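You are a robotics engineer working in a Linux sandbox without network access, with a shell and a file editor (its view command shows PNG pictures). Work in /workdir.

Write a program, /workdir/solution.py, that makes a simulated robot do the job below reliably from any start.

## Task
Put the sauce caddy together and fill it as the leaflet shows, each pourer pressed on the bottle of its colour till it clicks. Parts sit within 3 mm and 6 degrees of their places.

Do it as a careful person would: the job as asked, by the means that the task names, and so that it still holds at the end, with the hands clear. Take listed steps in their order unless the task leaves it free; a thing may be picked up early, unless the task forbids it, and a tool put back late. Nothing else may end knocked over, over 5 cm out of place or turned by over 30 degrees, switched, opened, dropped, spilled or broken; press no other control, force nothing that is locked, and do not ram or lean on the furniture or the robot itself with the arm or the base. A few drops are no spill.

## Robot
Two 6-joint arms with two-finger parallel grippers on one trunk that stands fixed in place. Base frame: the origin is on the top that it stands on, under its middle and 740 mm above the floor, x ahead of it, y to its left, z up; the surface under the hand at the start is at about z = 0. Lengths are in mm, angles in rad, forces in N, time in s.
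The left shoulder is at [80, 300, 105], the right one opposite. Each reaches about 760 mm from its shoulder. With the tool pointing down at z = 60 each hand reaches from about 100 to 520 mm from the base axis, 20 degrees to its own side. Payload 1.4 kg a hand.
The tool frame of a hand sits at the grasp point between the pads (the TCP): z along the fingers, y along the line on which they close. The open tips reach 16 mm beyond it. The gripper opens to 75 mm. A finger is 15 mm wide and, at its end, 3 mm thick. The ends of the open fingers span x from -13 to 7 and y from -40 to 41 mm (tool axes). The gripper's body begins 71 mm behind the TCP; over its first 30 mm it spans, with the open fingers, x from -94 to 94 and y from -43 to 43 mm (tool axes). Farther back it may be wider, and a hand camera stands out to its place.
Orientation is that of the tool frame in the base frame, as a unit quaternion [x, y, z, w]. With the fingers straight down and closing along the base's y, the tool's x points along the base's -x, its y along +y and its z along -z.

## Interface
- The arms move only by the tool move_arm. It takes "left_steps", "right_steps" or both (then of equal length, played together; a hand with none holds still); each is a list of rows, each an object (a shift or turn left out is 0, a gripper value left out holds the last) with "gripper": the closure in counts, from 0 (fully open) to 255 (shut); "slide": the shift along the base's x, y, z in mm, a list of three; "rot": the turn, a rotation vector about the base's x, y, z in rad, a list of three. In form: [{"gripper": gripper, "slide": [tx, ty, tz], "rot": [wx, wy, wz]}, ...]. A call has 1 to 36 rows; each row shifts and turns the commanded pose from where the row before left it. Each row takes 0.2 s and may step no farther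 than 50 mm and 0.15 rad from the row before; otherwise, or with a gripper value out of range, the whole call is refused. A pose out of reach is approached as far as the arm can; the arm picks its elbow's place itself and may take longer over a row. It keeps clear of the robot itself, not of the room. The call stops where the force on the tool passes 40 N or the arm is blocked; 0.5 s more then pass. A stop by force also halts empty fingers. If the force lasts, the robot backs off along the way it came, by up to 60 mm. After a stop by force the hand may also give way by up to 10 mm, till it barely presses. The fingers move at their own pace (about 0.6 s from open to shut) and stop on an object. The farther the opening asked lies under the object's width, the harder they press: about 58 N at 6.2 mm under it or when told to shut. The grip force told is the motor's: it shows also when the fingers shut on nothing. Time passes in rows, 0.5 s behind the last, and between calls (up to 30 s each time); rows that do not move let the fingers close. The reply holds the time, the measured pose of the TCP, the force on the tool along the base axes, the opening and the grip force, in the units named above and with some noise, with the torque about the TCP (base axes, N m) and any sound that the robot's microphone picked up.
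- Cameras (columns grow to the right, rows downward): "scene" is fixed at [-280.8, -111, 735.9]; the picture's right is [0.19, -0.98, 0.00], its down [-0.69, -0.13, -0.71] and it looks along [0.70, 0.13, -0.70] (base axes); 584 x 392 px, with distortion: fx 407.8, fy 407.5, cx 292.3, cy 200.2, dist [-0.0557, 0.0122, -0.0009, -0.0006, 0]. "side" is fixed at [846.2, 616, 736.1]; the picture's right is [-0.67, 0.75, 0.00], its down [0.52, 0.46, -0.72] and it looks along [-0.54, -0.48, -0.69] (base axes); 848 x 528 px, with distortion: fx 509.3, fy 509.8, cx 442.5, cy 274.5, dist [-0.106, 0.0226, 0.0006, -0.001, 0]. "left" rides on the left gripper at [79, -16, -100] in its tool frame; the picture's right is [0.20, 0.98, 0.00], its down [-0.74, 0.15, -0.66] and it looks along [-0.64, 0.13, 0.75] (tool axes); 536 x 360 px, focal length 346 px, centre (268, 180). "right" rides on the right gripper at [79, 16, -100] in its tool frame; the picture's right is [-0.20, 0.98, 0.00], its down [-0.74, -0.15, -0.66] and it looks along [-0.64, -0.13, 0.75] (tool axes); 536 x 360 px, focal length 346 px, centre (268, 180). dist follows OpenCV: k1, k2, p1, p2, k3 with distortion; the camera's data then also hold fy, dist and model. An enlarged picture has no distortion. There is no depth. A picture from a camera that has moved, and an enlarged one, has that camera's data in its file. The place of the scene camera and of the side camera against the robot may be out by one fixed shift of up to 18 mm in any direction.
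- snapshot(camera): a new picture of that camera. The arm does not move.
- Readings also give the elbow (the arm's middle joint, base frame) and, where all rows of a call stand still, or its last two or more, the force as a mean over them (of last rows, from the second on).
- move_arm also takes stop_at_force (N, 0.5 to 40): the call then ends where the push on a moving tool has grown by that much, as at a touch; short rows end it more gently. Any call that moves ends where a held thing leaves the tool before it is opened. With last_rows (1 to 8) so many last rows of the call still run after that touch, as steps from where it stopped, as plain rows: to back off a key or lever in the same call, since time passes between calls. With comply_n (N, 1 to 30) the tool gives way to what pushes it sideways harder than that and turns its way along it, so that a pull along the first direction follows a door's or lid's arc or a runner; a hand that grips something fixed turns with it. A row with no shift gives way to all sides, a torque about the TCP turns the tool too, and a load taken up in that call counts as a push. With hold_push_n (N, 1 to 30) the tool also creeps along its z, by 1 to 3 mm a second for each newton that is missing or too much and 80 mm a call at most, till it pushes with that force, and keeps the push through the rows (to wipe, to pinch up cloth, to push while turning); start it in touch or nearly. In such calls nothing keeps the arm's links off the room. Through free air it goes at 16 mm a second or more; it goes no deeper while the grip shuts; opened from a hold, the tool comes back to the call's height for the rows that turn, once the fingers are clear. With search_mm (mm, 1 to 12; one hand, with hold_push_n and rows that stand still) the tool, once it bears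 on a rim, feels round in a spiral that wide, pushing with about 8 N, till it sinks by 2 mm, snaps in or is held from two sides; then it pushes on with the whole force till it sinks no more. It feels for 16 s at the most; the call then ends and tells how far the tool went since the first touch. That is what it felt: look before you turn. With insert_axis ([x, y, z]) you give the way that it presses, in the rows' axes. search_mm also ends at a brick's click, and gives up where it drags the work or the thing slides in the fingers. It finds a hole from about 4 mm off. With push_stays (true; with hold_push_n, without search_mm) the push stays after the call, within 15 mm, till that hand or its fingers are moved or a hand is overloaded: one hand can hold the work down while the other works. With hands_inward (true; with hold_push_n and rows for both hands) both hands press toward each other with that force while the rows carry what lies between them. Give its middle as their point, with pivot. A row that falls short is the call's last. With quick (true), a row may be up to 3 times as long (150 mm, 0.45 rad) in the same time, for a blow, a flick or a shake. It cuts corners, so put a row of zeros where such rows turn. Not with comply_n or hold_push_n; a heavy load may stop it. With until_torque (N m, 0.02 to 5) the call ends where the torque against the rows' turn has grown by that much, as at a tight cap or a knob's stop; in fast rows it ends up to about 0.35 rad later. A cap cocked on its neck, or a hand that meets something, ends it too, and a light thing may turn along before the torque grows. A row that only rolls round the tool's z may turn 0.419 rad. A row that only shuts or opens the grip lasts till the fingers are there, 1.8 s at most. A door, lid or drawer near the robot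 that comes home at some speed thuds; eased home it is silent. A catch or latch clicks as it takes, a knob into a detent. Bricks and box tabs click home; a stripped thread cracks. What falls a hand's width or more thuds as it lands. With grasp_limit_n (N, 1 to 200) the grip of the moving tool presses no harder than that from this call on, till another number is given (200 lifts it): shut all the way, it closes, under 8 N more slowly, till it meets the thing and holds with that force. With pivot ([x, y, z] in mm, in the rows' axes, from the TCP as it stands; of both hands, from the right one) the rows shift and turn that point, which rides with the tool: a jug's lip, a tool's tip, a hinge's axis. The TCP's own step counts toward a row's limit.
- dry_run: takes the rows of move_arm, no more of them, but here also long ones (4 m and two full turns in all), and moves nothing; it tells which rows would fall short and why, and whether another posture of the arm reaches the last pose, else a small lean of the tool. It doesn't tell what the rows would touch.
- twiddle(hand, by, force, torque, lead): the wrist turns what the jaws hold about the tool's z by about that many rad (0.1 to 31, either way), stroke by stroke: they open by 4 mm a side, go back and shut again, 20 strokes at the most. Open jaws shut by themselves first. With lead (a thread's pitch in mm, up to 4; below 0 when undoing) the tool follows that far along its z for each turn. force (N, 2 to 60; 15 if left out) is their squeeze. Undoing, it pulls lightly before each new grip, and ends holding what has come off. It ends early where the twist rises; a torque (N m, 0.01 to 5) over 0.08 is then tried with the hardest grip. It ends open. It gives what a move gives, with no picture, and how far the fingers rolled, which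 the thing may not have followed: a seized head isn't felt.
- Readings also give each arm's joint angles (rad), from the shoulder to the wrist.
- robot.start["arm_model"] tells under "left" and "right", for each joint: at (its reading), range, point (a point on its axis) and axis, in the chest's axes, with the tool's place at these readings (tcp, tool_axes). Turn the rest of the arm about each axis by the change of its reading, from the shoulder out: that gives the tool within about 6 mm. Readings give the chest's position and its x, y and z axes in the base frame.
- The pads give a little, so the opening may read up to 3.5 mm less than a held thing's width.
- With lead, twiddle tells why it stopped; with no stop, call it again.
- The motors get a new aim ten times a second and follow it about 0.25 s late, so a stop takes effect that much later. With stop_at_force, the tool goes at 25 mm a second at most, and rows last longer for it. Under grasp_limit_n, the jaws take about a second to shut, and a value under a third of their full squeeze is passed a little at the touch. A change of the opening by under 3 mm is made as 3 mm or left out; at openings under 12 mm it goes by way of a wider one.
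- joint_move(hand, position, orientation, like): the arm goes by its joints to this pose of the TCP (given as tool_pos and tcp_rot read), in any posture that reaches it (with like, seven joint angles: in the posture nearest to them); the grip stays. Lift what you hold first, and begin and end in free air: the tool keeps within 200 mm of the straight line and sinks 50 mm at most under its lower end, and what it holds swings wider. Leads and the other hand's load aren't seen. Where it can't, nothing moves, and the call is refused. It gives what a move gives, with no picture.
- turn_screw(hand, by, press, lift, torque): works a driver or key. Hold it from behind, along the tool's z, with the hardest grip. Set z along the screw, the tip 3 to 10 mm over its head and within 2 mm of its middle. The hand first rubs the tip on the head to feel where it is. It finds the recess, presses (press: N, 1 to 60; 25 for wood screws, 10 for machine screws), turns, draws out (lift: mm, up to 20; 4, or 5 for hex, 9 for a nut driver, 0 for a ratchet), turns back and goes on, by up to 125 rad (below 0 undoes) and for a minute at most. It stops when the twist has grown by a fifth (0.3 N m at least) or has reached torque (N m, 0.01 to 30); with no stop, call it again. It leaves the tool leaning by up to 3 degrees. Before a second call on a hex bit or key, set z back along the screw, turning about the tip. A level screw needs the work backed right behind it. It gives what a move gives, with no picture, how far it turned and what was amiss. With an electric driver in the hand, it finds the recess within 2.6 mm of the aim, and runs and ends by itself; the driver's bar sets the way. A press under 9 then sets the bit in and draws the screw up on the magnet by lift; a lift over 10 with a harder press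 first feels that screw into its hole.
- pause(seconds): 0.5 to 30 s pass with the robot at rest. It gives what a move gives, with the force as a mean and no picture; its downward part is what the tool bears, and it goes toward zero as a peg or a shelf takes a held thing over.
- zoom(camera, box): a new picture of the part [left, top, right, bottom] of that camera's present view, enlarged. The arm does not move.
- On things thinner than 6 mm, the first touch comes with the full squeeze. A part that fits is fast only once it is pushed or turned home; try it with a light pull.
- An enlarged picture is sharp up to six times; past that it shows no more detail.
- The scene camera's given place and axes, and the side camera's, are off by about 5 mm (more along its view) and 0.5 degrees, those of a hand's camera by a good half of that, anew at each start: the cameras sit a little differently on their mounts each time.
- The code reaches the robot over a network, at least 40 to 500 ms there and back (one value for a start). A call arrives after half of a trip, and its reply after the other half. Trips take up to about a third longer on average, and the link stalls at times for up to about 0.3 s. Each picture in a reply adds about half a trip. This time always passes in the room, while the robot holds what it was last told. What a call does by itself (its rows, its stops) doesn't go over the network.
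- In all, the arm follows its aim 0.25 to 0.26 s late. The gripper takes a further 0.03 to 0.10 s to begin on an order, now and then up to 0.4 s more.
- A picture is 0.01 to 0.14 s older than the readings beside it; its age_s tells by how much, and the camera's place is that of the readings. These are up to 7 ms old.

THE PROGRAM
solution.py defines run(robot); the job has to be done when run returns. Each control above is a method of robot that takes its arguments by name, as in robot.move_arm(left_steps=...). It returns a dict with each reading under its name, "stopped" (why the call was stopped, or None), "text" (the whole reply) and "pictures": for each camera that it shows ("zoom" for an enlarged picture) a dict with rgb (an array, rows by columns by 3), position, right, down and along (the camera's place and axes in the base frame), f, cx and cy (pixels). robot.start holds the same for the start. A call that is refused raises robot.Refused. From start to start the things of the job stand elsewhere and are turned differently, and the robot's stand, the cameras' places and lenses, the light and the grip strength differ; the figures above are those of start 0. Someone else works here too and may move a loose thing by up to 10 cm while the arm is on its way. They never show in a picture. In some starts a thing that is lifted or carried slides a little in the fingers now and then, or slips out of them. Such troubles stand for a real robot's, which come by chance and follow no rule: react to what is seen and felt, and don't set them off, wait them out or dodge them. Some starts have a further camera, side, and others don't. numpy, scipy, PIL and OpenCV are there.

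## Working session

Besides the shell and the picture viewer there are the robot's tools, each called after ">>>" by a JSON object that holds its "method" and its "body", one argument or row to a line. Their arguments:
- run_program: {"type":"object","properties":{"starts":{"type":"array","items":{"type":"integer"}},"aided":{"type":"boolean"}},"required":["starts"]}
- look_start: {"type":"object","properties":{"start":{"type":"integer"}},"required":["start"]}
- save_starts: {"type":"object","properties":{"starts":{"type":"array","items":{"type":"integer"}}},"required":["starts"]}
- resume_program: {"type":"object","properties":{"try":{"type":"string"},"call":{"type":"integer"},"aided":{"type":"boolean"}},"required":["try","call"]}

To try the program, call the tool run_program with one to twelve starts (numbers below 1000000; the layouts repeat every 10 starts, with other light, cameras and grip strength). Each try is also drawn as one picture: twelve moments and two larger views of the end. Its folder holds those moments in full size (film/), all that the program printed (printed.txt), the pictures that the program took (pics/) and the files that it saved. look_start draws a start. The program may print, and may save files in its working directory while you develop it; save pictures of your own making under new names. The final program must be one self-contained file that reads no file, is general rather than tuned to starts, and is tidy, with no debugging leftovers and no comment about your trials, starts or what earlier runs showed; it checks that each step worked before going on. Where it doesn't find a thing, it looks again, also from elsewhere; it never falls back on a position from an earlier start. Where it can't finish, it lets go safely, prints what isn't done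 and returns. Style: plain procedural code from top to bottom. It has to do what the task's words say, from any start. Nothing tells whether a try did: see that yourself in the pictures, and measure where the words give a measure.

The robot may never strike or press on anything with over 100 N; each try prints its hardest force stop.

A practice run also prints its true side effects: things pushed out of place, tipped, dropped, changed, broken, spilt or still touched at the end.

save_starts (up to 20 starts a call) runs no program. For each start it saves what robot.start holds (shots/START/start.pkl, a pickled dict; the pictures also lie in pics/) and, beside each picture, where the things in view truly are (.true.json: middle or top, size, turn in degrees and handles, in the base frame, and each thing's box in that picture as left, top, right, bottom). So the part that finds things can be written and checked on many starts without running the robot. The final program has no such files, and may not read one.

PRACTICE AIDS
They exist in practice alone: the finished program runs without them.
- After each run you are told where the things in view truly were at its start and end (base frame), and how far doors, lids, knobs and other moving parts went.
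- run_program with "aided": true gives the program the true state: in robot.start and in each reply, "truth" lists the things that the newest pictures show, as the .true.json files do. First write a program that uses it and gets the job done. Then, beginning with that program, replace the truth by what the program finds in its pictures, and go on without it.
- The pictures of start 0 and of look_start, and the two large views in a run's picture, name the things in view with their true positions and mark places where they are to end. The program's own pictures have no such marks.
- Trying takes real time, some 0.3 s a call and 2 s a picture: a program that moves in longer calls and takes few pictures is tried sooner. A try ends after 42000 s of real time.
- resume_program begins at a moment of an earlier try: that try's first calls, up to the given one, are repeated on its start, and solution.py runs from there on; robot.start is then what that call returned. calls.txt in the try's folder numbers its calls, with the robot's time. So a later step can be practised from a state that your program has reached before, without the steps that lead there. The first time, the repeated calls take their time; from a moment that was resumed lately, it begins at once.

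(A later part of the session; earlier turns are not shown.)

```bash
cd /workdir; cat src/a_head.py src/b_things.py
```

```text
"""Put the sauce caddy together and fill it as its leaflet shows.

Lengths are in mm, angles in rad, poses are 4x4 matrices. One Kalman filter holds
where the things are and how the arms and cameras err; it is fed by fitting the
outlines of the things to the pictures. Every grasp and path is planned against it.
"""
import cv2
import numpy as np
from scipy.sparse.csgraph import dijkstra
from scipy.spatial.distance import cdist
from scipy.spatial.transform import Rotation

# ------------------------------------------------------------------ geometry

X, Y, Z = 0, 1, 2


def rot(axis, angle):
    """Poses that turn by the given angles about a coordinate axis."""
    T = np.zeros(np.shape(angle) + (4, 4))
    i, j = (axis + 1) % 3, (axis + 2) % 3
    T[..., axis, axis] = T[..., 3, 3] = 1
    T[..., i, i] = T[..., j, j] = np.cos(angle)
    T[..., j, i] = np.sin(angle)
    T[..., i, j] = -T[..., j, i]
    return T


def shift(x, y, z):
    """Poses that shift by the given lengths."""
    T = np.zeros(np.broadcast(x, y, z).shape + (4, 4)) + np.eye(4)
    T[..., 0, 3], T[..., 1, 3], T[..., 2, 3] = x, y, z
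    return T


def inv(T):
    return np.linalg.inv(T)


def length(v):
    return np.sqrt((v * v).sum(-1))


def apply(T, points):
    return points @ np.swapaxes(T[..., :3, :3], -1, -2) + T[..., None, :3, 3]


def from_step(step):
    """The pose for a step: three shifts and a rotation vector."""
    T = shift(step[..., 0], step[..., 1], step[..., 2])
    T[..., :3, :3] = Rotation.from_rotvec(step[..., 3:]).as_matrix()
    return T


def to_step(T):
    return np.concatenate([T[..., :3, 3], Rotation.from_matrix(T[..., :3, :3]).as_rotvec()], -1)


def between(A, B):
    """The step from pose A to pose B along and about the outer axes."""
    step = to_step(B @ inv(A))
    step[..., :3] = B[..., :3, 3] - A[..., :3, 3]
    return step


def glide(A, B, count):
    """Poses on the straight way from A to B, both included."""
    steps = np.linspace(0, 1, count)[:, None] * between(A, B)
    poses = from_step(steps) @ A
    poses[:, :3, 3] = A[:3, 3] + steps[:, :3]
    return poses


def heading(T):
    return np.arctan2(T[..., 1, 0] - T[..., 0, 1], T[..., 0, 0] + T[..., 1, 1])


def lean(T):
    return np.arccos(np.clip(T[..., 2, 2], -1, 1))


def upright(T, z=0.0):
    return shift(T[0, 3], T[1, 3], z) @ rot(Z, heading(T))


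def pointing(azimuth, tilt):
    """A tool with a level closing line, its fingers tilted from straight down towards the azimuth."""
    return rot(Z, azimuth) @ rot(Y, np.pi - tilt)


def grid(*ranges):
    return np.stack(np.meshgrid(*ranges, indexing="ij"), -1).reshape(-1, len(ranges)).astype(float)


def sigmas(mm, degrees):
    return np.r_[np.broadcast_to(mm, 3), np.radians(np.broadcast_to(degrees, 3))]


def box(low, high, frame=np.eye(4)):
    """A solid is (pose, half sizes, whether it is round)."""
    low, high = np.array(low, float), np.array(high, float)
    return frame @ shift(*(low + high) / 2), abs(high - low) / 2, False


def cylinder(radius, bottom, top, frame=np.eye(4)):
    return frame @ shift(0, 0, (bottom + top) / 2), np.array([radius, radius, (top - bottom) / 2]), True


def distance(points, solid):
    frame, half, is_round = solid
    p = (points - frame[:3, 3]) @ frame[:3, :3]
    d = np.stack([length(p[:, :2]), abs(p[:, 2])], 1) - half[1:] if is_round else abs(p) - half
    return length(np.maximum(d, 0)) + np.minimum(d.max(1), 0)


def shadowed(points, eye, solid):
    """Which points the solid hides from the eye."""
    frame, half, is_round = solid
    half = half - 0.3
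    p = (points - frame[:3, 3]) @ frame[:3, :3]
    ray = (eye - points) @ frame[:3, :3] + 1e-9
    enter, leave = (-np.sign(ray) * half - p) / ray, (np.sign(ray) * half - p) / ray
    if is_round:
        square = length(ray[:, :2]) ** 2
        middle = -(p * ray)[:, :2].sum(1) / square
        chord = np.sqrt(np.maximum(middle ** 2 - (length(p[:, :2]) ** 2 - half[0] ** 2) / square, 0))
        enter[:, 0], leave[:, 0] = middle - chord, middle + chord
    return np.minimum(leave.min(1), 1) > np.maximum(enter.max(1), 0)


# ------------------------------------------------------------------ the things

# Hues as (log red/green, log blue/green) against the grey of the table.
HUES = {"red": (1.0, -0.08), "blue": (-0.38, 0.47), "yellow": (0.26, -1.12), "green": (-0.44, -0.34),
        "bamboo": (0.25, -0.58), "pine": (0.165, -0.32), "walnut": (0.36, -0.2)}


def along(lines, spacing):
    """Points along straight lines, and the direction of the line at each."""
    points, directions = [], []
    for a, b in np.array(lines, float):
        count = max(1, int(length(b - a) / spacing))
        points.append(a + (np.arange(count)[:, None] + 0.5) / count * (b - a))
        directions.append(np.tile((b - a) / length(b - a), (count, 1)))
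    return np.vstack(points), np.vstack(directions)


def prism(corners, front, back):
    """The edges of a polygon in x and z, drawn out along y."""
    lines = []
    for (x0, z0), (x1, z1) in zip(corners, corners[1:] + corners[:1]):
        lines += [((x0, y, z0), (x1, y, z1)) for y in (front, back)] + [((x0, front, z0), (x0, back, z0))]
    return lines


def rectangle(half, bottom, top):
    return [(-half, bottom), (half, bottom), (half, top), (-half, top)]


def mirrored(corners):
    return corners + [(-x, z) for x, z in reversed(corners)]


def angular_model(colour, lines, solids, skin, grasps, grip, turns):
    return dict(colour=colour, edges=along(lines, 3), solids=solids, skin=skin, grasps=np.array(grasps),
                grip=grip, turns=rot(Z, np.arange(turns) * 2 * np.pi / turns))


def round_model(colour, profile, rims, tiers, grasp_height, grip):
    """A thing that is round about z: its profile (radius, z), and which corners of that show as rims."""
    profile = np.array(profile, float)
    angle = np.arange(8) * np.pi / 4
    skin = [np.c_[r * np.cos(angle), r * np.sin(angle), np.full(8, z)]
            for r, bottom, top in tiers for z in np.linspace(bottom, top, int((top - bottom) / 20) + 2)]
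    grasps = shift(0, 0, grasp_height) @ pointing(0, np.radians(np.arange(-40, 61, 10)))
    return dict(colour=colour, profile=profile, rims=profile[rims], solids=[cylinder(*t) for t in tiers],
                skin=np.vstack(skin), grasps=grasps, grip=grip, turns=rot(Z, np.arange(36) * np.pi / 18))


def board_grasps(places):
    return [shift(x, 0, z) @ pointing(0, np.radians(tilt)) for x, z in places for tilt in range(-30, 56, 5)]


def caddy_model():
    lines = prism(rectangle(93.5, 0, 46), -64.25, 64.25)
    solids, grasps = [box((-93.5, -64.25, 0), (93.5, 64.25, 6))], []
    for s in (-1, 1):
        lines += [((a, 56.1 * s, 45.8), (b, 56.1 * s, 45.8)) for a, b in ((-84, -35), (-24, 24), (35, 84))]
        lines += [((85.4 * s, a, 45.8), (85.4 * s, b, 45.8)) for a, b in ((-55, -5), (5, 55))]
        solids += [box((-93.5, 56.1 * s, 0), (93.5, 64.25 * s, 46)), box((85.4 * s, -64.25, 0), (93.5 * s, 64.25, 46))]
        for wall in (shift(0, 60.2 * s, 38), shift(89.5 * s, 0, 38) @ rot(Z, np.pi / 2)):
            grasps += [wall @ pointing(way, np.radians(tilt)) for way in (0, np.pi) for tilt in range(-30, 41, 10)]
    skin = grid(np.linspace(-93.5, 93.5, 11), np.linspace(-64.25, 64.25, 8), (0, 23, 46))
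    skin = skin[(abs(skin[:, :2]) > (93, 64)).any(1)]
    return angular_model("bamboo", lines, solids, skin, grasps, 8, 1)


def holder_model():
    lines, solids, grasps = prism(rectangle(60, 0, 5), -75, 75), [box((-60, -75, 0), (60, 75, 5))], []
    for s, y in grid((-1, 1), (-60, 0, 60)):
        for side in (-1, 1):
            lines += prism([(44 * s, 5), (56 * s, 5), (56 * s, 17), (44 * s, 17)], y + 3.7 * side, y + 9 * side)
            solids.append(box((44 * s, y + 3.7 * side, 5), (56 * s, y + 9 * side, 17)))
        grasps += [shift(56 * s, y, 24) @ pointing((s > 0) * np.pi, np.radians(tilt)) for tilt in range(20, 51, 5)]
    return angular_model("pine", lines, solids, grid(np.linspace(-60, 60, 7), np.linspace(-75, 75, 9), [5]), grasps, 18, 1)


def divider_model():
    lines = prism(mirrored([(59, 0), (59, 40), (4, 40), (4, 20)]), -3, 3)
    solids = [box((-59, -3, 0), (59, 3, 20)), box((-59, -3, 0), (-4, 3, 40)), box((4, -3, 0), (59, 3, 40))]
    skin = grid(np.linspace(-59, 59, 9), (-3, 3), (0, 20, 40))
    return angular_model("walnut", lines, solids, skin, board_grasps([(-42, 35), (-22, 33), (20, 33)]), 6, 2)


def handle_model():
    outline = [(25.5, 0), (25.5, 20), (33.5, 20), (33.5, 0), (88, 0), (88, 40), (45, 40), (45, 150)]
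    lines = prism(mirrored(outline), -3, 3) + prism(rectangle(33, 110, 136), -3, 3)
    solids = [box((-25.5, -3, 0), (25.5, 3, 20)), box((-88, -3, 20), (88, 3, 40)), box((-45, -3, 20), (45, 3, 110)),
              box((-45, -3, 136), (45, 3, 150))]
    for s in (-1, 1):
        solids += [box((33.5 * s, -3, 0), (88 * s, 3, 40)), box((33 * s, -3, 100), (45 * s, 3, 150))]
    skin = np.vstack([grid(np.linspace(-88, 88, 11), (-3, 3), (0, 20, 40)),
                      grid(np.linspace(-45, 45, 6), (-3, 3), (60, 80, 100, 150)), grid((-45, 45), (-3, 3), [125])])
    return angular_model("walnut", lines, solids, skin, board_grasps([(-33, 65), (-33, 95), (0, 143)]), 6, 2)


def leaflet_model():
    """The leaflet leans back from its front edge, with the wall right behind it. It has two rows of four drawings."""
    face = shift(0, -96, 0) @ rot(X, -np.pi / 6)
    solids = [box((-215, -4, 0), (215, 60, 310), face), box((-215, -70, 0), (215, 96, 30)),
              box((-3000, 110, 0), (3000, 200, 900))]
    drawings = (grid((-152, -51, 51, 152), [0], (58, 188))[:, None] + grid((-22, 0, 22), [0], (-12, 8))).reshape(-1, 3)
    paper = np.vstack([grid((-204, -101, 0, 101, 204), [0], (20, 100, 150, 228)), grid(range(-180, 181, 60), [0], (8, 143)),
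                       grid((40, 110, 180), [0], [290])])
    round_it = np.vstack([grid((-235, 235), [0], (20, 80, 140, 200)), grid(range(-180, 181, 60), [0], [-25])])
    return dict(solids=solids, marks=[apply(face, points) for points in (drawings, paper, round_it)])


SAUCES = ("red", "blue", "yellow")
BOARDS = ["first divider", "second divider", "handle board"]
BOTTLES = [colour + " bottle" for colour in SAUCES]
POURERS = [colour + " pourer" for colour in SAUCES]
POTS = ["chilli pot", "pepper shaker", "toothpick pot"]
MODELS = {
    "leaflet": leaflet_model(), "caddy": caddy_model(), "holder": holder_model(),
    "first divider": divider_model(), "second divider": divider_model(), "handle board": handle_model(),
    "chilli pot": round_model(
        "white", [(21, 0), (22, 1.5), (22.2, 58), (22.5, 58.1), (22.5, 62.5), (5, 69), (6.4, 71), (6.4, 77), (5, 78)],
        [1, 4, 7], [(22, 0, 62.5), (13, 62, 66), (6, 66, 78)], 60, 44),
    "pepper shaker": round_model(
        "black", [(21, 0), (22, 1.5), (22, 65), (21.3, 66), (21.3, 73), (18, 76), (10, 78)],
        [1, 3], [(22, 0, 65), (21, 65, 73), (17, 73, 77)], 60, 44),
    "toothpick pot": round_model(
        "green", [(21, 0), (21.8, 1.5), (21.8, 60), (21.5, 60.1), (21.5, 68), (19.5, 70), (2.8, 70)],
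        [1, 2, 6], [(21.7, 0, 68), (20, 68, 70)], 60, 44),
}
for sauce in SAUCES:
    MODELS[sauce + " bottle"] = round_model(
        sauce, [(21, 0), (21.8, 1.5), (21.8, 68), (10.1, 91), (10.1, 102), (9.7, 103), (8.1, 103)],
        [1, 6], [(21.8, 0, 68), (18, 68, 75), (14, 75, 83), (10, 83, 103)], 101, 20)
    MODELS[sauce + " pourer"] = round_model(
        sauce, [(14.5, 0), (14.5, 15.5), (13, 17), (5.6, 17), (3.4, 30), (2, 30)],
        [0, 5], [(14.5, 0, 16.5), (4, 16, 30)], 19, 29)

# Where the boards stand in their holder, and where the leaflet puts each part: (on what, pose).
# The caddy's label is on its -y side.
IN_HOLDER = dict(zip(BOARDS, shift(0, (-60, 0, 60), 5)))
SLOTS = shift((-29.5, 29.5), 0, 6) @ rot(Z, np.pi / 2)
PLACES = {"first divider": ("caddy", SLOTS[0]), "second divider": ("caddy", SLOTS[1]),
          "handle board": ("caddy", shift(0, 0, 6))}
PLACES.update({name: ("caddy", shift(x, 29.5, 6)) for name, x in zip(BOTTLES, (-59, 0, 59))})
PLACES.update({name: (bottle, shift(0, 0, 92)) for name, bottle in zip(POURERS, BOTTLES)})
PLACES.update({name: ("caddy", shift(x, -29.5, 6)) for name, x in zip(POTS, (-59, 0, 59))})


def outline(name, eye):
    """Points on the lines that a thing shows to an eye in its own frame, and their directions."""
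    model = MODELS[name]
    if "edges" in model:
        return model["edges"]
    lines = []
    for (r0, z0), (r1, z1) in zip(model["profile"], model["profile"][1:]):
        graze = (r0 + (r1 - r0) * (eye[2] - z0) / max(z1 - z0, 1e-6)) / length(eye[:2])
        if z1 - z0 > 4 and abs(graze) < 1:
            for a in np.arctan2(eye[1], eye[0]) + np.arccos(graze) * np.array([-1, 1]):
                lines.append([(r * np.cos(a), r * np.sin(a), z) for r, z in ((r0, z0), (r1, z1))])
    for r, z in model["rims"]:
        angle = np.linspace(0, 2 * np.pi, int(2.5 * r) + 12)
        rim = np.c_[r * np.cos(angle), r * np.sin(angle), np.full(len(angle), z)]
        lines += list(zip(rim, rim[1:]))
    return along(lines, 2)
```

```bash
cd /workdir; cat src/c_arms.py src/d_belief.py
```

```text
# ------------------------------------------------------------------ the arms

SIDE = {"left": 1.0, "right": -1.0}
OTHER = {"left": "right", "right": "left"}
LOWEST = np.array([-2.583, -1.536, 0.035, -1.536, 0.035, -2.059])
HIGHEST = np.array([3.019, 2.059, 3.054, 1.536, 3.107, 2.059])
UPPER_ARM, FOREARM, WRIST, TOOL = shift(0, 0, 264), shift(-60, 0, 245), shift(0, 0, 74.1), shift(44.2, 0, 166.1)
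PARKED = {"left": np.array([-0.4, -0.5, 1.3, 1.0, 1.57, 0]), "right": np.array([0.15, -0.5, 1.2, 1.1, 1.57, 0])}

# Balls (x, y, z, radius) that cover the upper arm, the forearm and the wrist.
LINK_BALLS = [np.array([[0, 0, z, 44] for z in (60, 110, 160, 210, 264)], float),
              np.array([[-45, 0, 20, 46], [-60, 0, 245, 46]] + [[-60, 0, z, 40] for z in (65, 110, 155, 200)], float),
              np.array([[0, 0, 37, 38], [0, 0, 74, 38], [-32, 0, 74, 36], [-62, 0, 74, 38]], float)]
STAND = [cylinder(50, 0, 90), cylinder(24, 0, 620, shift(0, 0, 64) @ rot(Y, -0.303)), cylinder(75, 640, 780, shift(-150, 0, 0))]
for side in SIDE.values():
    STAND += [box((22, 300 * side - 102, 0), (98, 300 * side + 102, 20)), cylinder(50, 0, 140, shift(65, 300 * side, 0))]


def hand_balls(hand, opening):
    """Balls that cover the fingers, the gripper's body and its camera, in the tool frame."""
    balls = []
    for z in (14, 8, 1, -7, -16, -26, -37, -49, -61):
        r = np.interp(-z, (-16, 0, 20, 40, 60), (1.6, 3, 5.5, 9, 13))
        heel = np.interp(-z, (-16, 0, 20, 40, 55, 62), (-6, -20, -37, -57, -80, -97)) + r
        for x in np.linspace(7 - r, heel, int((7 - r - heel) / max(9, 1.6 * r)) + 2):
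            balls += [[x, s * (opening / 2 + r), z, r] for s in (-1, 1)]
    balls += [[x, y, -83, 13] for x in (-84, -64, -44, -24, -6) for y in (-33, -11, 11, 33)]
    balls += [[-44, 0, -108, 31], [-44, 0, -132, 31], [-80, 0, -102, 16], [86, -18 * SIDE[hand], -108, 19]]
    return np.array(balls + [[x, -0.2 * SIDE[hand] * x, -108, 8] for x in (-5, 10, 25, 40, 55, 68)])


def link_poses(hand, q):
    """Upper arm, forearm, wrist and tool at the joint angles q."""
    s = SIDE[hand]
    upper = shift(60, 300 * s, 105) @ rot(Z, -s * q[..., 0]) @ shift(20, 0, 0) @ rot(Y, q[..., 1])
    fore = upper @ UPPER_ARM @ rot(Y, q[..., 2])
    wrist = fore @ FOREARM @ rot(Y, q[..., 3])
    return upper, fore, wrist, wrist @ WRIST @ rot(X, -s * (q[..., 4] - np.pi / 2)) @ rot(Z, -s * q[..., 5]) @ TOOL


def tool_at(hand, q):
    return link_poses(hand, q)[3]


def angles_for(hand, T):
    """The joint angles that put the tool at T, and the mm of reach left over."""
    s, upper, fore = SIDE[hand], UPPER_ARM[2, 3], length(FOREARM[:3, 3])
    centre = (T @ inv(TOOL))[..., :3, 3] - (60, 300 * s, 105)
    bearing = np.arctan2(centre[..., 1], centre[..., 0])
    M = rot(Z, -bearing) @ T
    pitch = np.arctan2(M[..., 0, 2], M[..., 2, 2]) % (2 * np.pi)
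    out = length(centre[..., :2]) - 20 - WRIST[2, 3] * np.sin(pitch)
    up = centre[..., 2] - WRIST[2, 3] * np.cos(pitch)
    bend = np.arccos(np.clip((out ** 2 + up ** 2 - upper ** 2 - fore ** 2) / (2 * upper * fore), -1, 1))
    shoulder = np.arctan2(out, up) - np.arctan2(fore * np.sin(bend), upper + fore * np.cos(bend))
    elbow = bend + np.arctan2(-FOREARM[0, 3], FOREARM[2, 3])
    q = [-s * bearing, shoulder, elbow, pitch - shoulder - elbow,
         np.pi / 2 + s * np.arcsin(np.clip(M[..., 1, 2], -1, 1)), -s * np.arctan2(M[..., 1, 0], M[..., 1, 1])]
    return np.stack(q, -1), upper + fore - np.hypot(out, up)


def joint_loads(hand, q, push=0.0):
    """The torques (N m) that the arm's weight and an upward push on the tool put on the joints."""
    upper, fore, wrist, tool = link_poses(hand, q)
    centre = (wrist @ WRIST)[:3, 3]
    joints = [(upper[:3, 1], upper[:3, 3]), (fore[:3, 1], fore[:3, 3]), (wrist[:3, 1], wrist[:3, 3]),
              (-SIDE[hand] * wrist[:3, 0], centre), (-SIDE[hand] * tool[:3, 2], centre)]
    places = np.array([upper @ (0, 0, 132, 1), fore @ (-54, 0, 121, 1), wrist @ (0, 0, 64, 1),
                       tool @ (-44, 0, -100, 1), tool[:, 3]])[:, :3]
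    weights = np.array([14.4, 9.6, 8.5, 6.9, -push]) / 1000
    loads = [0.0]
    for j, (axis, point) in enumerate(joints):
        lever = weights[min(j, 3):] @ (places[min(j, 3):] - point)
        loads.append(axis[1] * lever[0] - axis[0] * lever[1])
    return np.array(loads)


# ------------------------------------------------------------------ what is believed

rig = {}      # the robot, its last reply, its cameras' data and the pictures worth keeping
arms = {}     # for each hand: its posture as read, its commanded pose, its opening and what it holds
belief = {}   # the filter's state: a pose or six joint values under each key
rests_on = {}  # for each thing that is found: the thing or hand that carries it, or None for the table

# How far each error of an arm may go, in degrees for each joint: a fixed offset, a sag for each N m,
# a backlash, and what is left, which changes as the arm moves.
JOINT_ERRORS = {"offset": 2.5, "sag": (0, 0.15, 0.35, 0.5, 1, 1), "backlash": 0.15, "slack": 0.08}
KEYS = ["stand", "scene", "side"] + list(MODELS) + [(h, e) for h in SIDE for e in ("mount", "eye", *JOINT_ERRORS)]
SPAN = {key: slice(6 * i, 6 * i + 6) for i, key in enumerate(KEYS)}
covariance = np.zeros((6 * len(KEYS), 6 * len(KEYS)))
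chance = np.random.default_rng(0)


def believe(key, value, sigma):
    """Begin anew with one part of the state."""
    belief[key] = value
    covariance[SPAN[key], :] = covariance[:, SPAN[key]] = 0
    doubt(key, sigma)


def doubt(key, sigma):
    covariance[SPAN[key], SPAN[key]] += np.diag(np.square(sigma))


def doubt_the_rig(share):
    """Make the arms and cameras that share as uncertain as they are before any picture."""
    believe("stand", belief.get("stand", np.eye(4)), share * sigmas(5, 1))
    for camera in ("scene", "side"):
        believe(camera, belief.get(camera, np.eye(4)), share * sigmas(10, 0.5))
    for hand in SIDE:
        believe((hand, "mount"), belief.get((hand, "mount"), np.eye(4)), share * sigmas(0.7, 0.2))
        believe((hand, "eye"), belief.get((hand, "eye"), np.eye(4)), share * sigmas(2.5, 0.35))
        for error, size in JOINT_ERRORS.items():
            believe((hand, error), belief.get((hand, error), np.zeros(6)), share * np.radians(size) * np.ones(6))


def put(name, carrier, pose, sigma):
    rests_on[name] = carrier
    believe(name, pose, sigma)


def nudged(value, step):
    return value + step if value.ndim == 1 else value @ from_step(step)


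def base_of(hand):
    foot = shift(60, 300 * SIDE[hand], 0)
    return belief["stand"] @ foot @ belief[hand, "mount"] @ inv(foot)


def posture_of(hand, q, swing, push=0.0):
    """Joint readings, with the load on each joint and the side of its backlash that it lies on."""
    loads = joint_loads(hand, q, push)
    return dict(q=q, loads=loads, sides=np.r_[swing, np.tanh(loads[1:] / 0.05)])


def true_angles(hand, posture):
    return (posture["q"] + belief[hand, "offset"] + belief[hand, "slack"]
            + belief[hand, "sag"] * posture["loads"] + belief[hand, "backlash"] * posture["sides"])


def reading_for(hand, angles, push=0.0):
    """What the joints read when they truly stand at these angles."""
    return 2 * angles - true_angles(hand, posture_of(hand, angles, 0, push))


def pose_of(name, postures=None):
    """Where a thing, a hand or (None) the table truly is."""
    if name is None:
        return np.eye(4)
    if name in SIDE:
        return base_of(name) @ tool_at(name, true_angles(name, (postures or arms)[name]))
    return pose_of(rests_on[name], postures) @ belief[name]


def keys_of(name):
    """The parts of the state that the pose of a thing, a hand or the table depends on."""
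    if name in SIDE:
        return ["stand"] + [(name, error) for error in ("mount", *JOINT_ERRORS)]
    return [name] + keys_of(rests_on[name]) if name else []


def camera_pose(picture):
    camera = picture["camera"]
    seat = pose_of(camera, picture["arms"]) @ rig["eyes"][camera] if camera in SIDE else rig["eyes"][camera]
    return seat @ belief[(camera, "eye") if camera in SIDE else camera]


def seen_from(picture, name):
    return inv(camera_pose(picture)) @ pose_of(name, picture["arms"])


def sensitivity(picture, name):
    """How the pose of a thing against a camera changes with the state."""
    camera = picture["camera"]
    keys = keys_of(name) + (keys_of(camera) + [(camera, "eye")] if camera in SIDE else [camera])
    slope, back = np.zeros((6, len(covariance))), inv(seen_from(picture, name))
    for key in dict.fromkeys(keys):
        value, poses = belief[key], []
        for step in 1e-5 * np.eye(6):
            belief[key] = nudged(value, step)
            poses.append(seen_from(picture, name))
        belief[key] = value
        slope[:, SPAN[key]] = to_step(back @ np.array(poses)).T / 1e-5
    return slope


def age_slack(hand, q):
    """Forget the leftover error of an arm, the more the farther it has moved since it was last seen."""
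    keep, key = np.exp(-length(q - arms[hand]["seen at"]) / 0.4), (hand, "slack")
    arms[hand]["seen at"] = q
    belief[key] = keep * belief[key]
    covariance[SPAN[key], :] *= keep
    covariance[:, SPAN[key]] *= keep
    doubt(key, np.full(6, np.radians(JOINT_ERRORS["slack"]) * np.sqrt(1 - keep ** 2)))


def absorb(slope, miss, weight):
    """One Kalman update; the weight is the inverse covariance of the miss."""
    gain = covariance @ slope.T @ weight
    step = gain @ miss
    covariance[:] -= gain @ slope @ covariance
    covariance[:] = (covariance + covariance.T) / 2
    for key in belief:
        belief[key] = nudged(belief[key], step[SPAN[key]])


def carried_by(name):
    """The things that a thing or hand carries, also by way of others."""
    return [other for other in rests_on if name in keys_of(rests_on[other]) or (name, "mount") in keys_of(other)]


def solids_of(names, postures=None):
    solids = []
    for name in names:
        pose = pose_of(name, postures)
        solids += [(pose @ frame, half, is_round) for frame, half, is_round in MODELS[name]["solids"]]
    return solids


def arm_balls(hand, angles, tool_balls):
    """The centres and radii of the balls that cover an arm at these true angles."""
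    sets = LINK_BALLS + [tool_balls]
    centres = [apply(base_of(hand) @ pose, balls[:, :3]) for pose, balls in zip(link_poses(hand, angles), sets)]
    return np.concatenate(centres, -2), np.concatenate([balls[:, 3] for balls in sets])
```

```bash
cd /workdir; cat src/e_vision.py
```

```text
# ------------------------------------------------------------------ seeing

FIT_FLOOR = np.diag(sigmas(0.25, 0.1) ** 2)
COMPASS = np.array([(np.cos(a), np.sin(a)) for a in np.arange(12) * np.pi / 6])
TABLE = grid(np.arange(-160, 840, 8), np.arange(-470, 620, 8), [0])


def given_pose(shot):
    T = shift(*shot["position"])
    T[:3, :3] = Rotation.from_matrix(np.array([shot["right"], shot["down"], shot["along"]]).T).as_matrix()
    return T


def tones(rgb):
    """Hue (two values) and brightness, as logarithms."""
    level = np.log(rgb.astype("f4") + 4)
    return np.stack([level[..., 0] - level[..., 1], level[..., 2] - level[..., 1], level.max(-1)], -1)


def planned_picture(camera, shot):
    return dict(camera=camera, f=shot["f"], centre=np.array([shot["cx"], shot["cy"]]) - 0.5,
                size=np.array(shot["rgb"].shape[1::-1]), arms={hand: dict(arms[hand]) for hand in SIDE})


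def zoom_box(camera, point, radius):
    """The box that shows a ball about a point in a fixed camera, or None if it is out of view."""
    shot = rig["shots"][camera]
    size = np.array(shot["rgb"].shape[1::-1])
    p = apply(inv(rig["eyes"][camera] @ belief[camera]), point[None])[0]
    flat = p[:2] / p[2]
    square, bend = flat @ flat, shot.get("dist", (0, 0))
    middle = (shot["cx"], shot["cy"]) + shot["f"] * flat * (1 + bend[0] * square + bend[1] * square ** 2)
    if p[2] < 100 or square > 1.5 or (middle < 0).any() or (middle > size).any():
        return None
    half = size / 2 * np.clip(2 * shot["f"] * radius / p[2] / size[1], 1 / 6, 1)
    middle = np.clip(middle, half, size - half)
    return np.r_[middle - half, middle + half].astype(int).tolist()


def take_picture(camera, point=None, radius=None):
    """A picture of a hand's camera, or of a fixed camera enlarged about a point."""
    if camera in SIDE:
        shot = rig["robot"].snapshot(camera=camera)["pictures"][camera]
        note_angles(camera, angles_for(camera, given_pose(shot) @ inv(rig["eyes"][camera]))[0])
    else:
        frame = zoom_box(camera, point, radius)
        if frame is None:
            return None
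        shot = rig["robot"].zoom(camera=camera, box=frame)["pictures"]["zoom"]
    sample = tones(shot["rgb"][::6, ::6]).reshape(-1, 3) - np.r_[rig["casts"][camera], 0]
    grey = np.percentile(sample[length(sample[:, :2]) < max(0.15, length(sample[:, :2]).min() + 0.01), 2], 55)
    return dict(planned_picture(camera, shot), rgb=cv2.GaussianBlur(shot["rgb"], (0, 0), 0.9),
                grey=np.r_[rig["casts"][camera], grey])


def project(picture, points):
    return points[..., :2] / np.maximum(points[..., 2:], 1) * picture["f"] + picture["centre"]


def in_frame(picture, pixels, border=3):
    return ((pixels > border) & (pixels < picture["size"] - 1 - border)).all(-1)


def in_sight(picture, points, ignore=()):
    """Which points lie in a picture with neither the robot nor a known thing before them."""
    camera = camera_pose(picture)
    eye, shown = camera[:3, 3], in_frame(picture, project(picture, apply(inv(camera), points)))
    if not shown.any():
        return shown
    rays = points[shown] - eye
    depth = length(rays)[:, None]
    clear = np.ones(len(rays), bool)
    for hand, posture in picture["arms"].items():
        centres, radii = arm_balls(hand, true_angles(hand, posture), hand_balls(hand, posture["opening"]))
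        radii = radii + (1.5 if hand == picture["camera"] else 5)
        gaps = length(centres - eye)
        ahead = rays @ (centres - eye).T / depth
        hit = (gaps ** 2 - ahead ** 2 < radii ** 2) & (ahead > 0) & (ahead < depth) & (gaps > radii + 15)
        clear &= ~hit.any(1)
    for solid in STAND + solids_of([name for name in rests_on if name not in ignore], picture["arms"]):
        offset, size = solid[0][:3, 3] - eye, length(solid[1])
        near = clear & (offset @ offset - (rays @ offset / depth[:, 0]) ** 2 < size ** 2)
        if near.any():
            clear[near] = ~shadowed(eye + rays[near], eye, solid)
    shown[shown] = clear
    return shown


def tint(picture, pixels, colour):
    """How well the pixels have a colour, from 0 to 1."""
    column, row = np.moveaxis(np.clip(pixels + 0.5, 0, picture["size"] - 1).astype(int), -1, 0)
    tone = tones(picture["rgb"][row, column]) - picture["grey"]
    if colour in HUES:
        hue = np.array(HUES[colour])
        strength = tone[..., :2] @ hue / (hue @ hue)
        stray = length(tone[..., :2] - strength[..., None] * hue) / (0.05 + 0.09 * length(hue))
        return np.exp(-0.5 * (stray ** 2 + (np.log(np.maximum(strength, 0.01)) / 0.3) ** 2))
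    level = (tone[..., 2] - 0.1) / 0.35 if colour == "white" else (-tone[..., 2] - 0.25) / 0.45
    return np.clip(level, 0, 1) * np.exp(-0.5 * (length(tone[..., :2]) / 0.15) ** 2)


def likeness(name, picture, poses, shown=slice(None)):
    """How much of a thing's colour there is within its outline, less how much there is round it."""
    model = MODELS[name]
    pixels = project(picture, apply(poses, model["skin"]))
    middle = pixels.mean(1, keepdims=True)
    reach = (pixels - middle) @ COMPASS.T
    rim = np.take_along_axis(pixels, reach.argmax(1)[..., None], 1)
    halo = rim + COMPASS * (2 + 0.3 * reach.max(1).min(1))[:, None, None]
    shares = []
    for spots in ((middle + 0.85 * (pixels - middle))[:, shown], halo):
        counted = in_frame(picture, spots)
        shares.append((tint(picture, spots, model["colour"]) * counted).sum(1) / (counted.sum(1) + 1))
    return shares[0] - 0.7 * shares[1]


def roughly_aligned(name, picture, pose, spread):
    """The pose, among those that are likely, at which a thing best covers its colour."""
    shown = in_sight(picture, apply(pose_of(name, picture["arms"]), MODELS[name]["skin"]), [name])
    root, best = np.linalg.cholesky(spread), np.zeros(6)
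    for scale in (1.3, 0.5, 0.2):
        tries = best + scale * chance.normal(size=(400, 6))
        scores = likeness(name, picture, pose @ from_step(tries @ root.T), shown) - 0.004 * (tries ** 2).sum(1)
        best = tries[np.argsort(-scores)[:6]].mean(0)
    return pose @ from_step(root @ best)


def edges_across(image, pixels, normals, reach):
    """The edges that lie within reach pixels across an outline: their offsets and their weights."""
    steps = np.arange(-reach - 2, reach + 3)
    strip = 0
    for aside in (-1.5, 0, 1.5):
        spots = pixels[:, None] + normals[:, None] * steps[:, None] + aside * normals[:, None, ::-1] * (1, -1)
        strip = strip + cv2.remap(image, spots.astype("f4"), None, cv2.INTER_LINEAR, borderMode=cv2.BORDER_REPLICATE) / 3
    change = strip[:, 2:] - strip[:, :-2]
    grey = change.mean(-1)
    size = np.sqrt(grey ** 2 + 2 * length(change - grey[..., None]) ** 2)
    before, here, after = size[:, :-2], size[:, 1:-1], size[:, 2:]
    offsets = steps[2:-2] + np.clip(0.5 * (before - after) / np.minimum(before - 2 * here + after, -1e-6), -0.5, 0.5)
    contrast = here * ((here >= before) & (here > after)) / (strip[:, 2:-2].mean(-1) + 20)
    return offsets, contrast ** 2 / (contrast ** 2 + 0.06 ** 2)


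def visible_outline(name, picture):
    """The part of a thing's outline that a picture should show, or None if that is too little."""
    pose = pose_of(name, picture["arms"])
    points, directions = outline(name, inv(seen_from(picture, name))[:3, 3])
    shown = in_sight(picture, apply(pose, points))
    return (points[shown], directions[shown]) if shown.sum() >= max(20, 0.15 * len(points)) else None


def fit_outline(name, picture, points, directions, spread):
    """Fit a thing's outline to the edges of a picture.

    Gives its pose against the camera, the inverse covariance of that,
    and the share of the outline that lies on edges.
    """
    def geometry(T):
        inside = apply(T, points)
        pixels = project(picture, inside)
        tangents = project(picture, apply(T, points + 0.1 * directions)) - pixels
        normals = tangents[:, ::-1] * (1, -1) / (length(tangents)[:, None] + 1e-9)
        pull = np.c_[normals, -(normals * inside[:, :2]).sum(1) / inside[:, 2]] * picture["f"] / inside[:, 2:] @ T[:3, :3]
        return pixels, normals, np.c_[pull, np.cross(points, pull)], np.median(inside[:, 2]) / picture["f"]

    pose = expected = seen_from(picture, name)
    _, _, slopes, pixel_mm = geometry(pose)
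    blur = np.sqrt(((slopes @ spread) * slopes).sum(1).mean())
    if blur > max(4, 2.5 / pixel_mm):
        pose, blur = roughly_aligned(name, picture, pose, spread), min(blur, max(3, 3 / pixel_mm))
    image, prior, finest = picture["rgb"].astype("f4"), np.linalg.inv(2 * spread), np.hypot(0.8, 0.3 / pixel_mm)
    for width in np.r_[np.geomspace(max(1.5 * blur, 2 * finest), finest, 5), finest]:
        pixels, normals, slopes, _ = geometry(pose)
        offsets, strengths = edges_across(image, pixels, normals, int(2.5 * width + 2))
        strengths *= in_frame(picture, pixels)[:, None]
        step, drift = np.zeros(6), to_step(inv(expected) @ pose)
        for _ in range(3):
            claims = strengths * np.exp(-0.5 * ((offsets - (slopes @ step)[:, None]) / width) ** 2)
            support = claims.sum(1) / (claims.sum(1) + 0.15)
            targets = (claims * offsets).sum(1) / (claims.sum(1) + 1e-9)
            weighted = slopes.T * support * min(0.5, 60 / len(points)) / width ** 2
            step = np.linalg.solve(weighted @ slopes + prior, weighted @ targets - prior @ drift)
        pose = pose @ from_step(step)
    information = weighted @ slopes
    unpulled = np.linalg.solve(information + 1e-3 * prior, prior @ to_step(inv(expected) @ pose))
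    return expected @ from_step(to_step(inv(expected) @ pose) + unpulled), information, support.mean()


def observe(name, picture, learn=True):
    """Look for a thing where it is believed to be: True if it is there, None if the picture can't tell."""
    lines = picture and visible_outline(name, picture)
    if not lines:
        return None
    if picture["camera"] in SIDE:
        age_slack(picture["camera"], picture["arms"][picture["camera"]]["q"])
    slope = sensitivity(picture, name)
    spread = slope @ covariance @ slope.T + FIT_FLOOR
    pose, information, support = fit_outline(name, picture, *lines, spread)
    miss = to_step(inv(seen_from(picture, name)) @ pose)
    weight = information @ np.linalg.inv(np.eye(6) + spread @ information)
    found = support > 0.5 and miss @ weight @ miss < 30
    if found and learn:
        absorb(slope, miss, weight)
    return bool(found)


def middle_of(name):
    return apply(pose_of(name), MODELS[name]["skin"]).mean(0)


def close_ups(names):
    """Pictures of these things by each fixed camera that has a view of the first."""
    points = np.vstack([apply(pose_of(name), MODELS[name]["skin"]) for name in names])
    middle = (points.min(0) + points.max(0)) / 2
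    cameras = [c for c in rig["fixed"] if visible_outline(names[0], planned_picture(c, rig["shots"][c]))]
    pictures = [take_picture(camera, middle, length(points - middle).max()) for camera in cameras]
    return [picture for picture in pictures if picture]


def candidates(name, pictures):
    """The places on the table where the pictures show most of a thing's colour and shape, best first."""
    model = MODELS[name]
    parts = {name: np.eye(4)}
    if name == "holder":
        parts.update({board: pose for board, pose in IN_HOLDER.items() if rests_on.get(board, name) == name})
    spots = TABLE + model["skin"].mean(0) * (0, 0, 1)
    cameras = [inv(camera_pose(picture)) for picture in pictures]
    hits = 0
    for picture, camera in zip(pictures, cameras):
        pixels = project(picture, apply(camera, spots))
        hits = hits + tint(picture, pixels, model["colour"]) * in_frame(picture, pixels)
    small = "profile" in model
    size = length(model["skin"][:, :2]).max()
    pool = np.flatnonzero(hits > 0.3)
    pool = chance.permutation(pool)[:4000 if small else 700]
    if not len(pool):
        return []
    sights = np.array([in_sight(picture, spots[pool], [name] + carried_by(name)) for picture in pictures])

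    def score(places, index):
        total, poses = np.zeros(len(places)), shift(places[:, 0], places[:, 1], 0) @ rot(Z, places[:, 2])
        for picture, camera, shown in zip(pictures, cameras, sights[:, index]):
            if shown.any():
                total[shown] += sum(likeness(part, picture, camera @ poses[shown] @ pose) for part, pose in parts.items())
        return total / len(parts) / (sights[:, index].sum(0) + 0.5)

    index, turn = grid(np.arange(len(pool)), [0] if small else np.arange(8) * np.pi / 4).T
    index = index.astype(int)
    places = np.c_[spots[pool[index], :2], turn]
    scores, found = score(places, index), []
    for _ in range(4):
        k = scores.argmax()
        best = places[k]
        for scale in (0.3, 0.12, 0.05):
            tries = best + scale * chance.normal(size=(100, 3)) * (size, size, 0 if small else 1.2)
            marks = score(tries, np.full(len(tries), index[k]))
            best = tries[marks.argmax()]
        found.append((marks.max(), shift(best[0], best[1], 0) @ rot(Z, best[2])))
        scores[(length(places[:, :2] - places[k, :2]) < size) & (abs(places[:, 2] - places[k, 2]) < 0.1)] = -1
    return [pose for mark, pose in sorted(found, key=lambda entry: -entry[0]) if mark > 0.12]


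def on_table(mm, degrees=0.0):
    return sigmas((mm, mm, 0.1), (0.05, 0.05, degrees))


def search(name, pictures):
    """Find a thing anywhere on the table; it counts as found once its outline fits."""
    for pose in candidates(name, pictures):
        put(name, None, pose, on_table(6, 0 if "profile" in MODELS[name] else 5))
        for board, place in IN_HOLDER.items():
            if name == "holder" and board not in rests_on:
                put(board, name, place, sigmas((2, 0.5, 0.2), (1, 0.1, 0.4)))
        views = close_ups([name] + carried_by(name)) + [p for p in pictures if p["camera"] in SIDE]
        verdicts = [observe(name, picture, learn=False) for picture in views]
        if verdicts.count(True) > verdicts.count(False):
            for picture, verdict in zip(views, verdicts):
                if verdict:
                    observe(name, picture)
            return True
    return False


def find_leaflet(pictures):
    """Find the leaflet, which faces the work, by its coloured drawings on white paper."""
    drawings, paper, round_it = MODELS["leaflet"]["marks"]
    looks = []
    for picture in pictures:
        pixels = grid(*map(np.arange, picture["size"]))
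        tone = tones(picture["rgb"]) - picture["grey"]
        warm = np.clip((tone[..., 0] - tone[..., 1] - 0.1) / 0.2, 0, 1).T
        looks.append((picture, warm, tint(picture, pixels, "white").reshape(warm.shape)))

    def score(places):
        total = 0
        for picture, warm, white in looks:
            poses = inv(camera_pose(picture)) @ shift(places[:, 0], places[:, 1], 0) @ rot(Z, places[:, 2])
            for points, image in ((drawings, warm), (paper, 0.7 * white - warm), (round_it, -0.3 * white - 0.5 * warm)):
                pixels = project(picture, apply(poses, points))
                column, row = np.moveaxis(np.clip(pixels + 0.5, 0, picture["size"] - 1).astype(int), -1, 0)
                total = total + (image[column, row] * in_frame(picture, pixels)).mean(1)
        return total / len(looks)

    places = grid(np.arange(200, 900, 20), np.arange(-520, 600, 20), np.arange(-0.9, 0.91, 0.12))
    places[:, 2] += np.arctan2(places[:, 1], places[:, 0] - 330) - np.pi / 2
    places = places[length(places[:, :2] - (300, 0)) > 250]
    for scale in (1.0, 0.5, 0.2):
        scores = np.concatenate([score(part) for part in np.array_split(places, 10)])
        leaders = places[np.argsort(-scores)[:30]]
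        places = np.repeat(leaders, 40, 0) + scale * chance.normal(size=(1200, 3)) * (10, 10, 0.05)
    if scores.max() < 0.25:
        return False
    put("leaflet", None, shift(*leaders[0, :2], 0) @ rot(Z, leaders[0, 2]), on_table(0))
    return True


def label_side(pictures):
    """Above 0 if the pictures show the caddy's red label on its -y side, below 0 if on the other."""
    vote = 0.0
    for picture in pictures:
        for s in (-1, 1):
            spots = apply(pose_of("caddy"), grid(np.linspace(-50, 50, 21), [65 * s], (16, 19, 27, 30)))
            pixels = project(picture, apply(inv(camera_pose(picture)), spots[in_sight(picture, spots)]))
            facing = inv(seen_from(picture, "caddy"))[:3, 3] - (0, 64 * s, 23)
            if len(pixels) > 20 and s * facing[1] > 0.15 * length(facing):
                vote -= s * np.mean(tint(picture, pixels, "red") - 0.5 * tint(picture, pixels, "bamboo"))
    return vote
```

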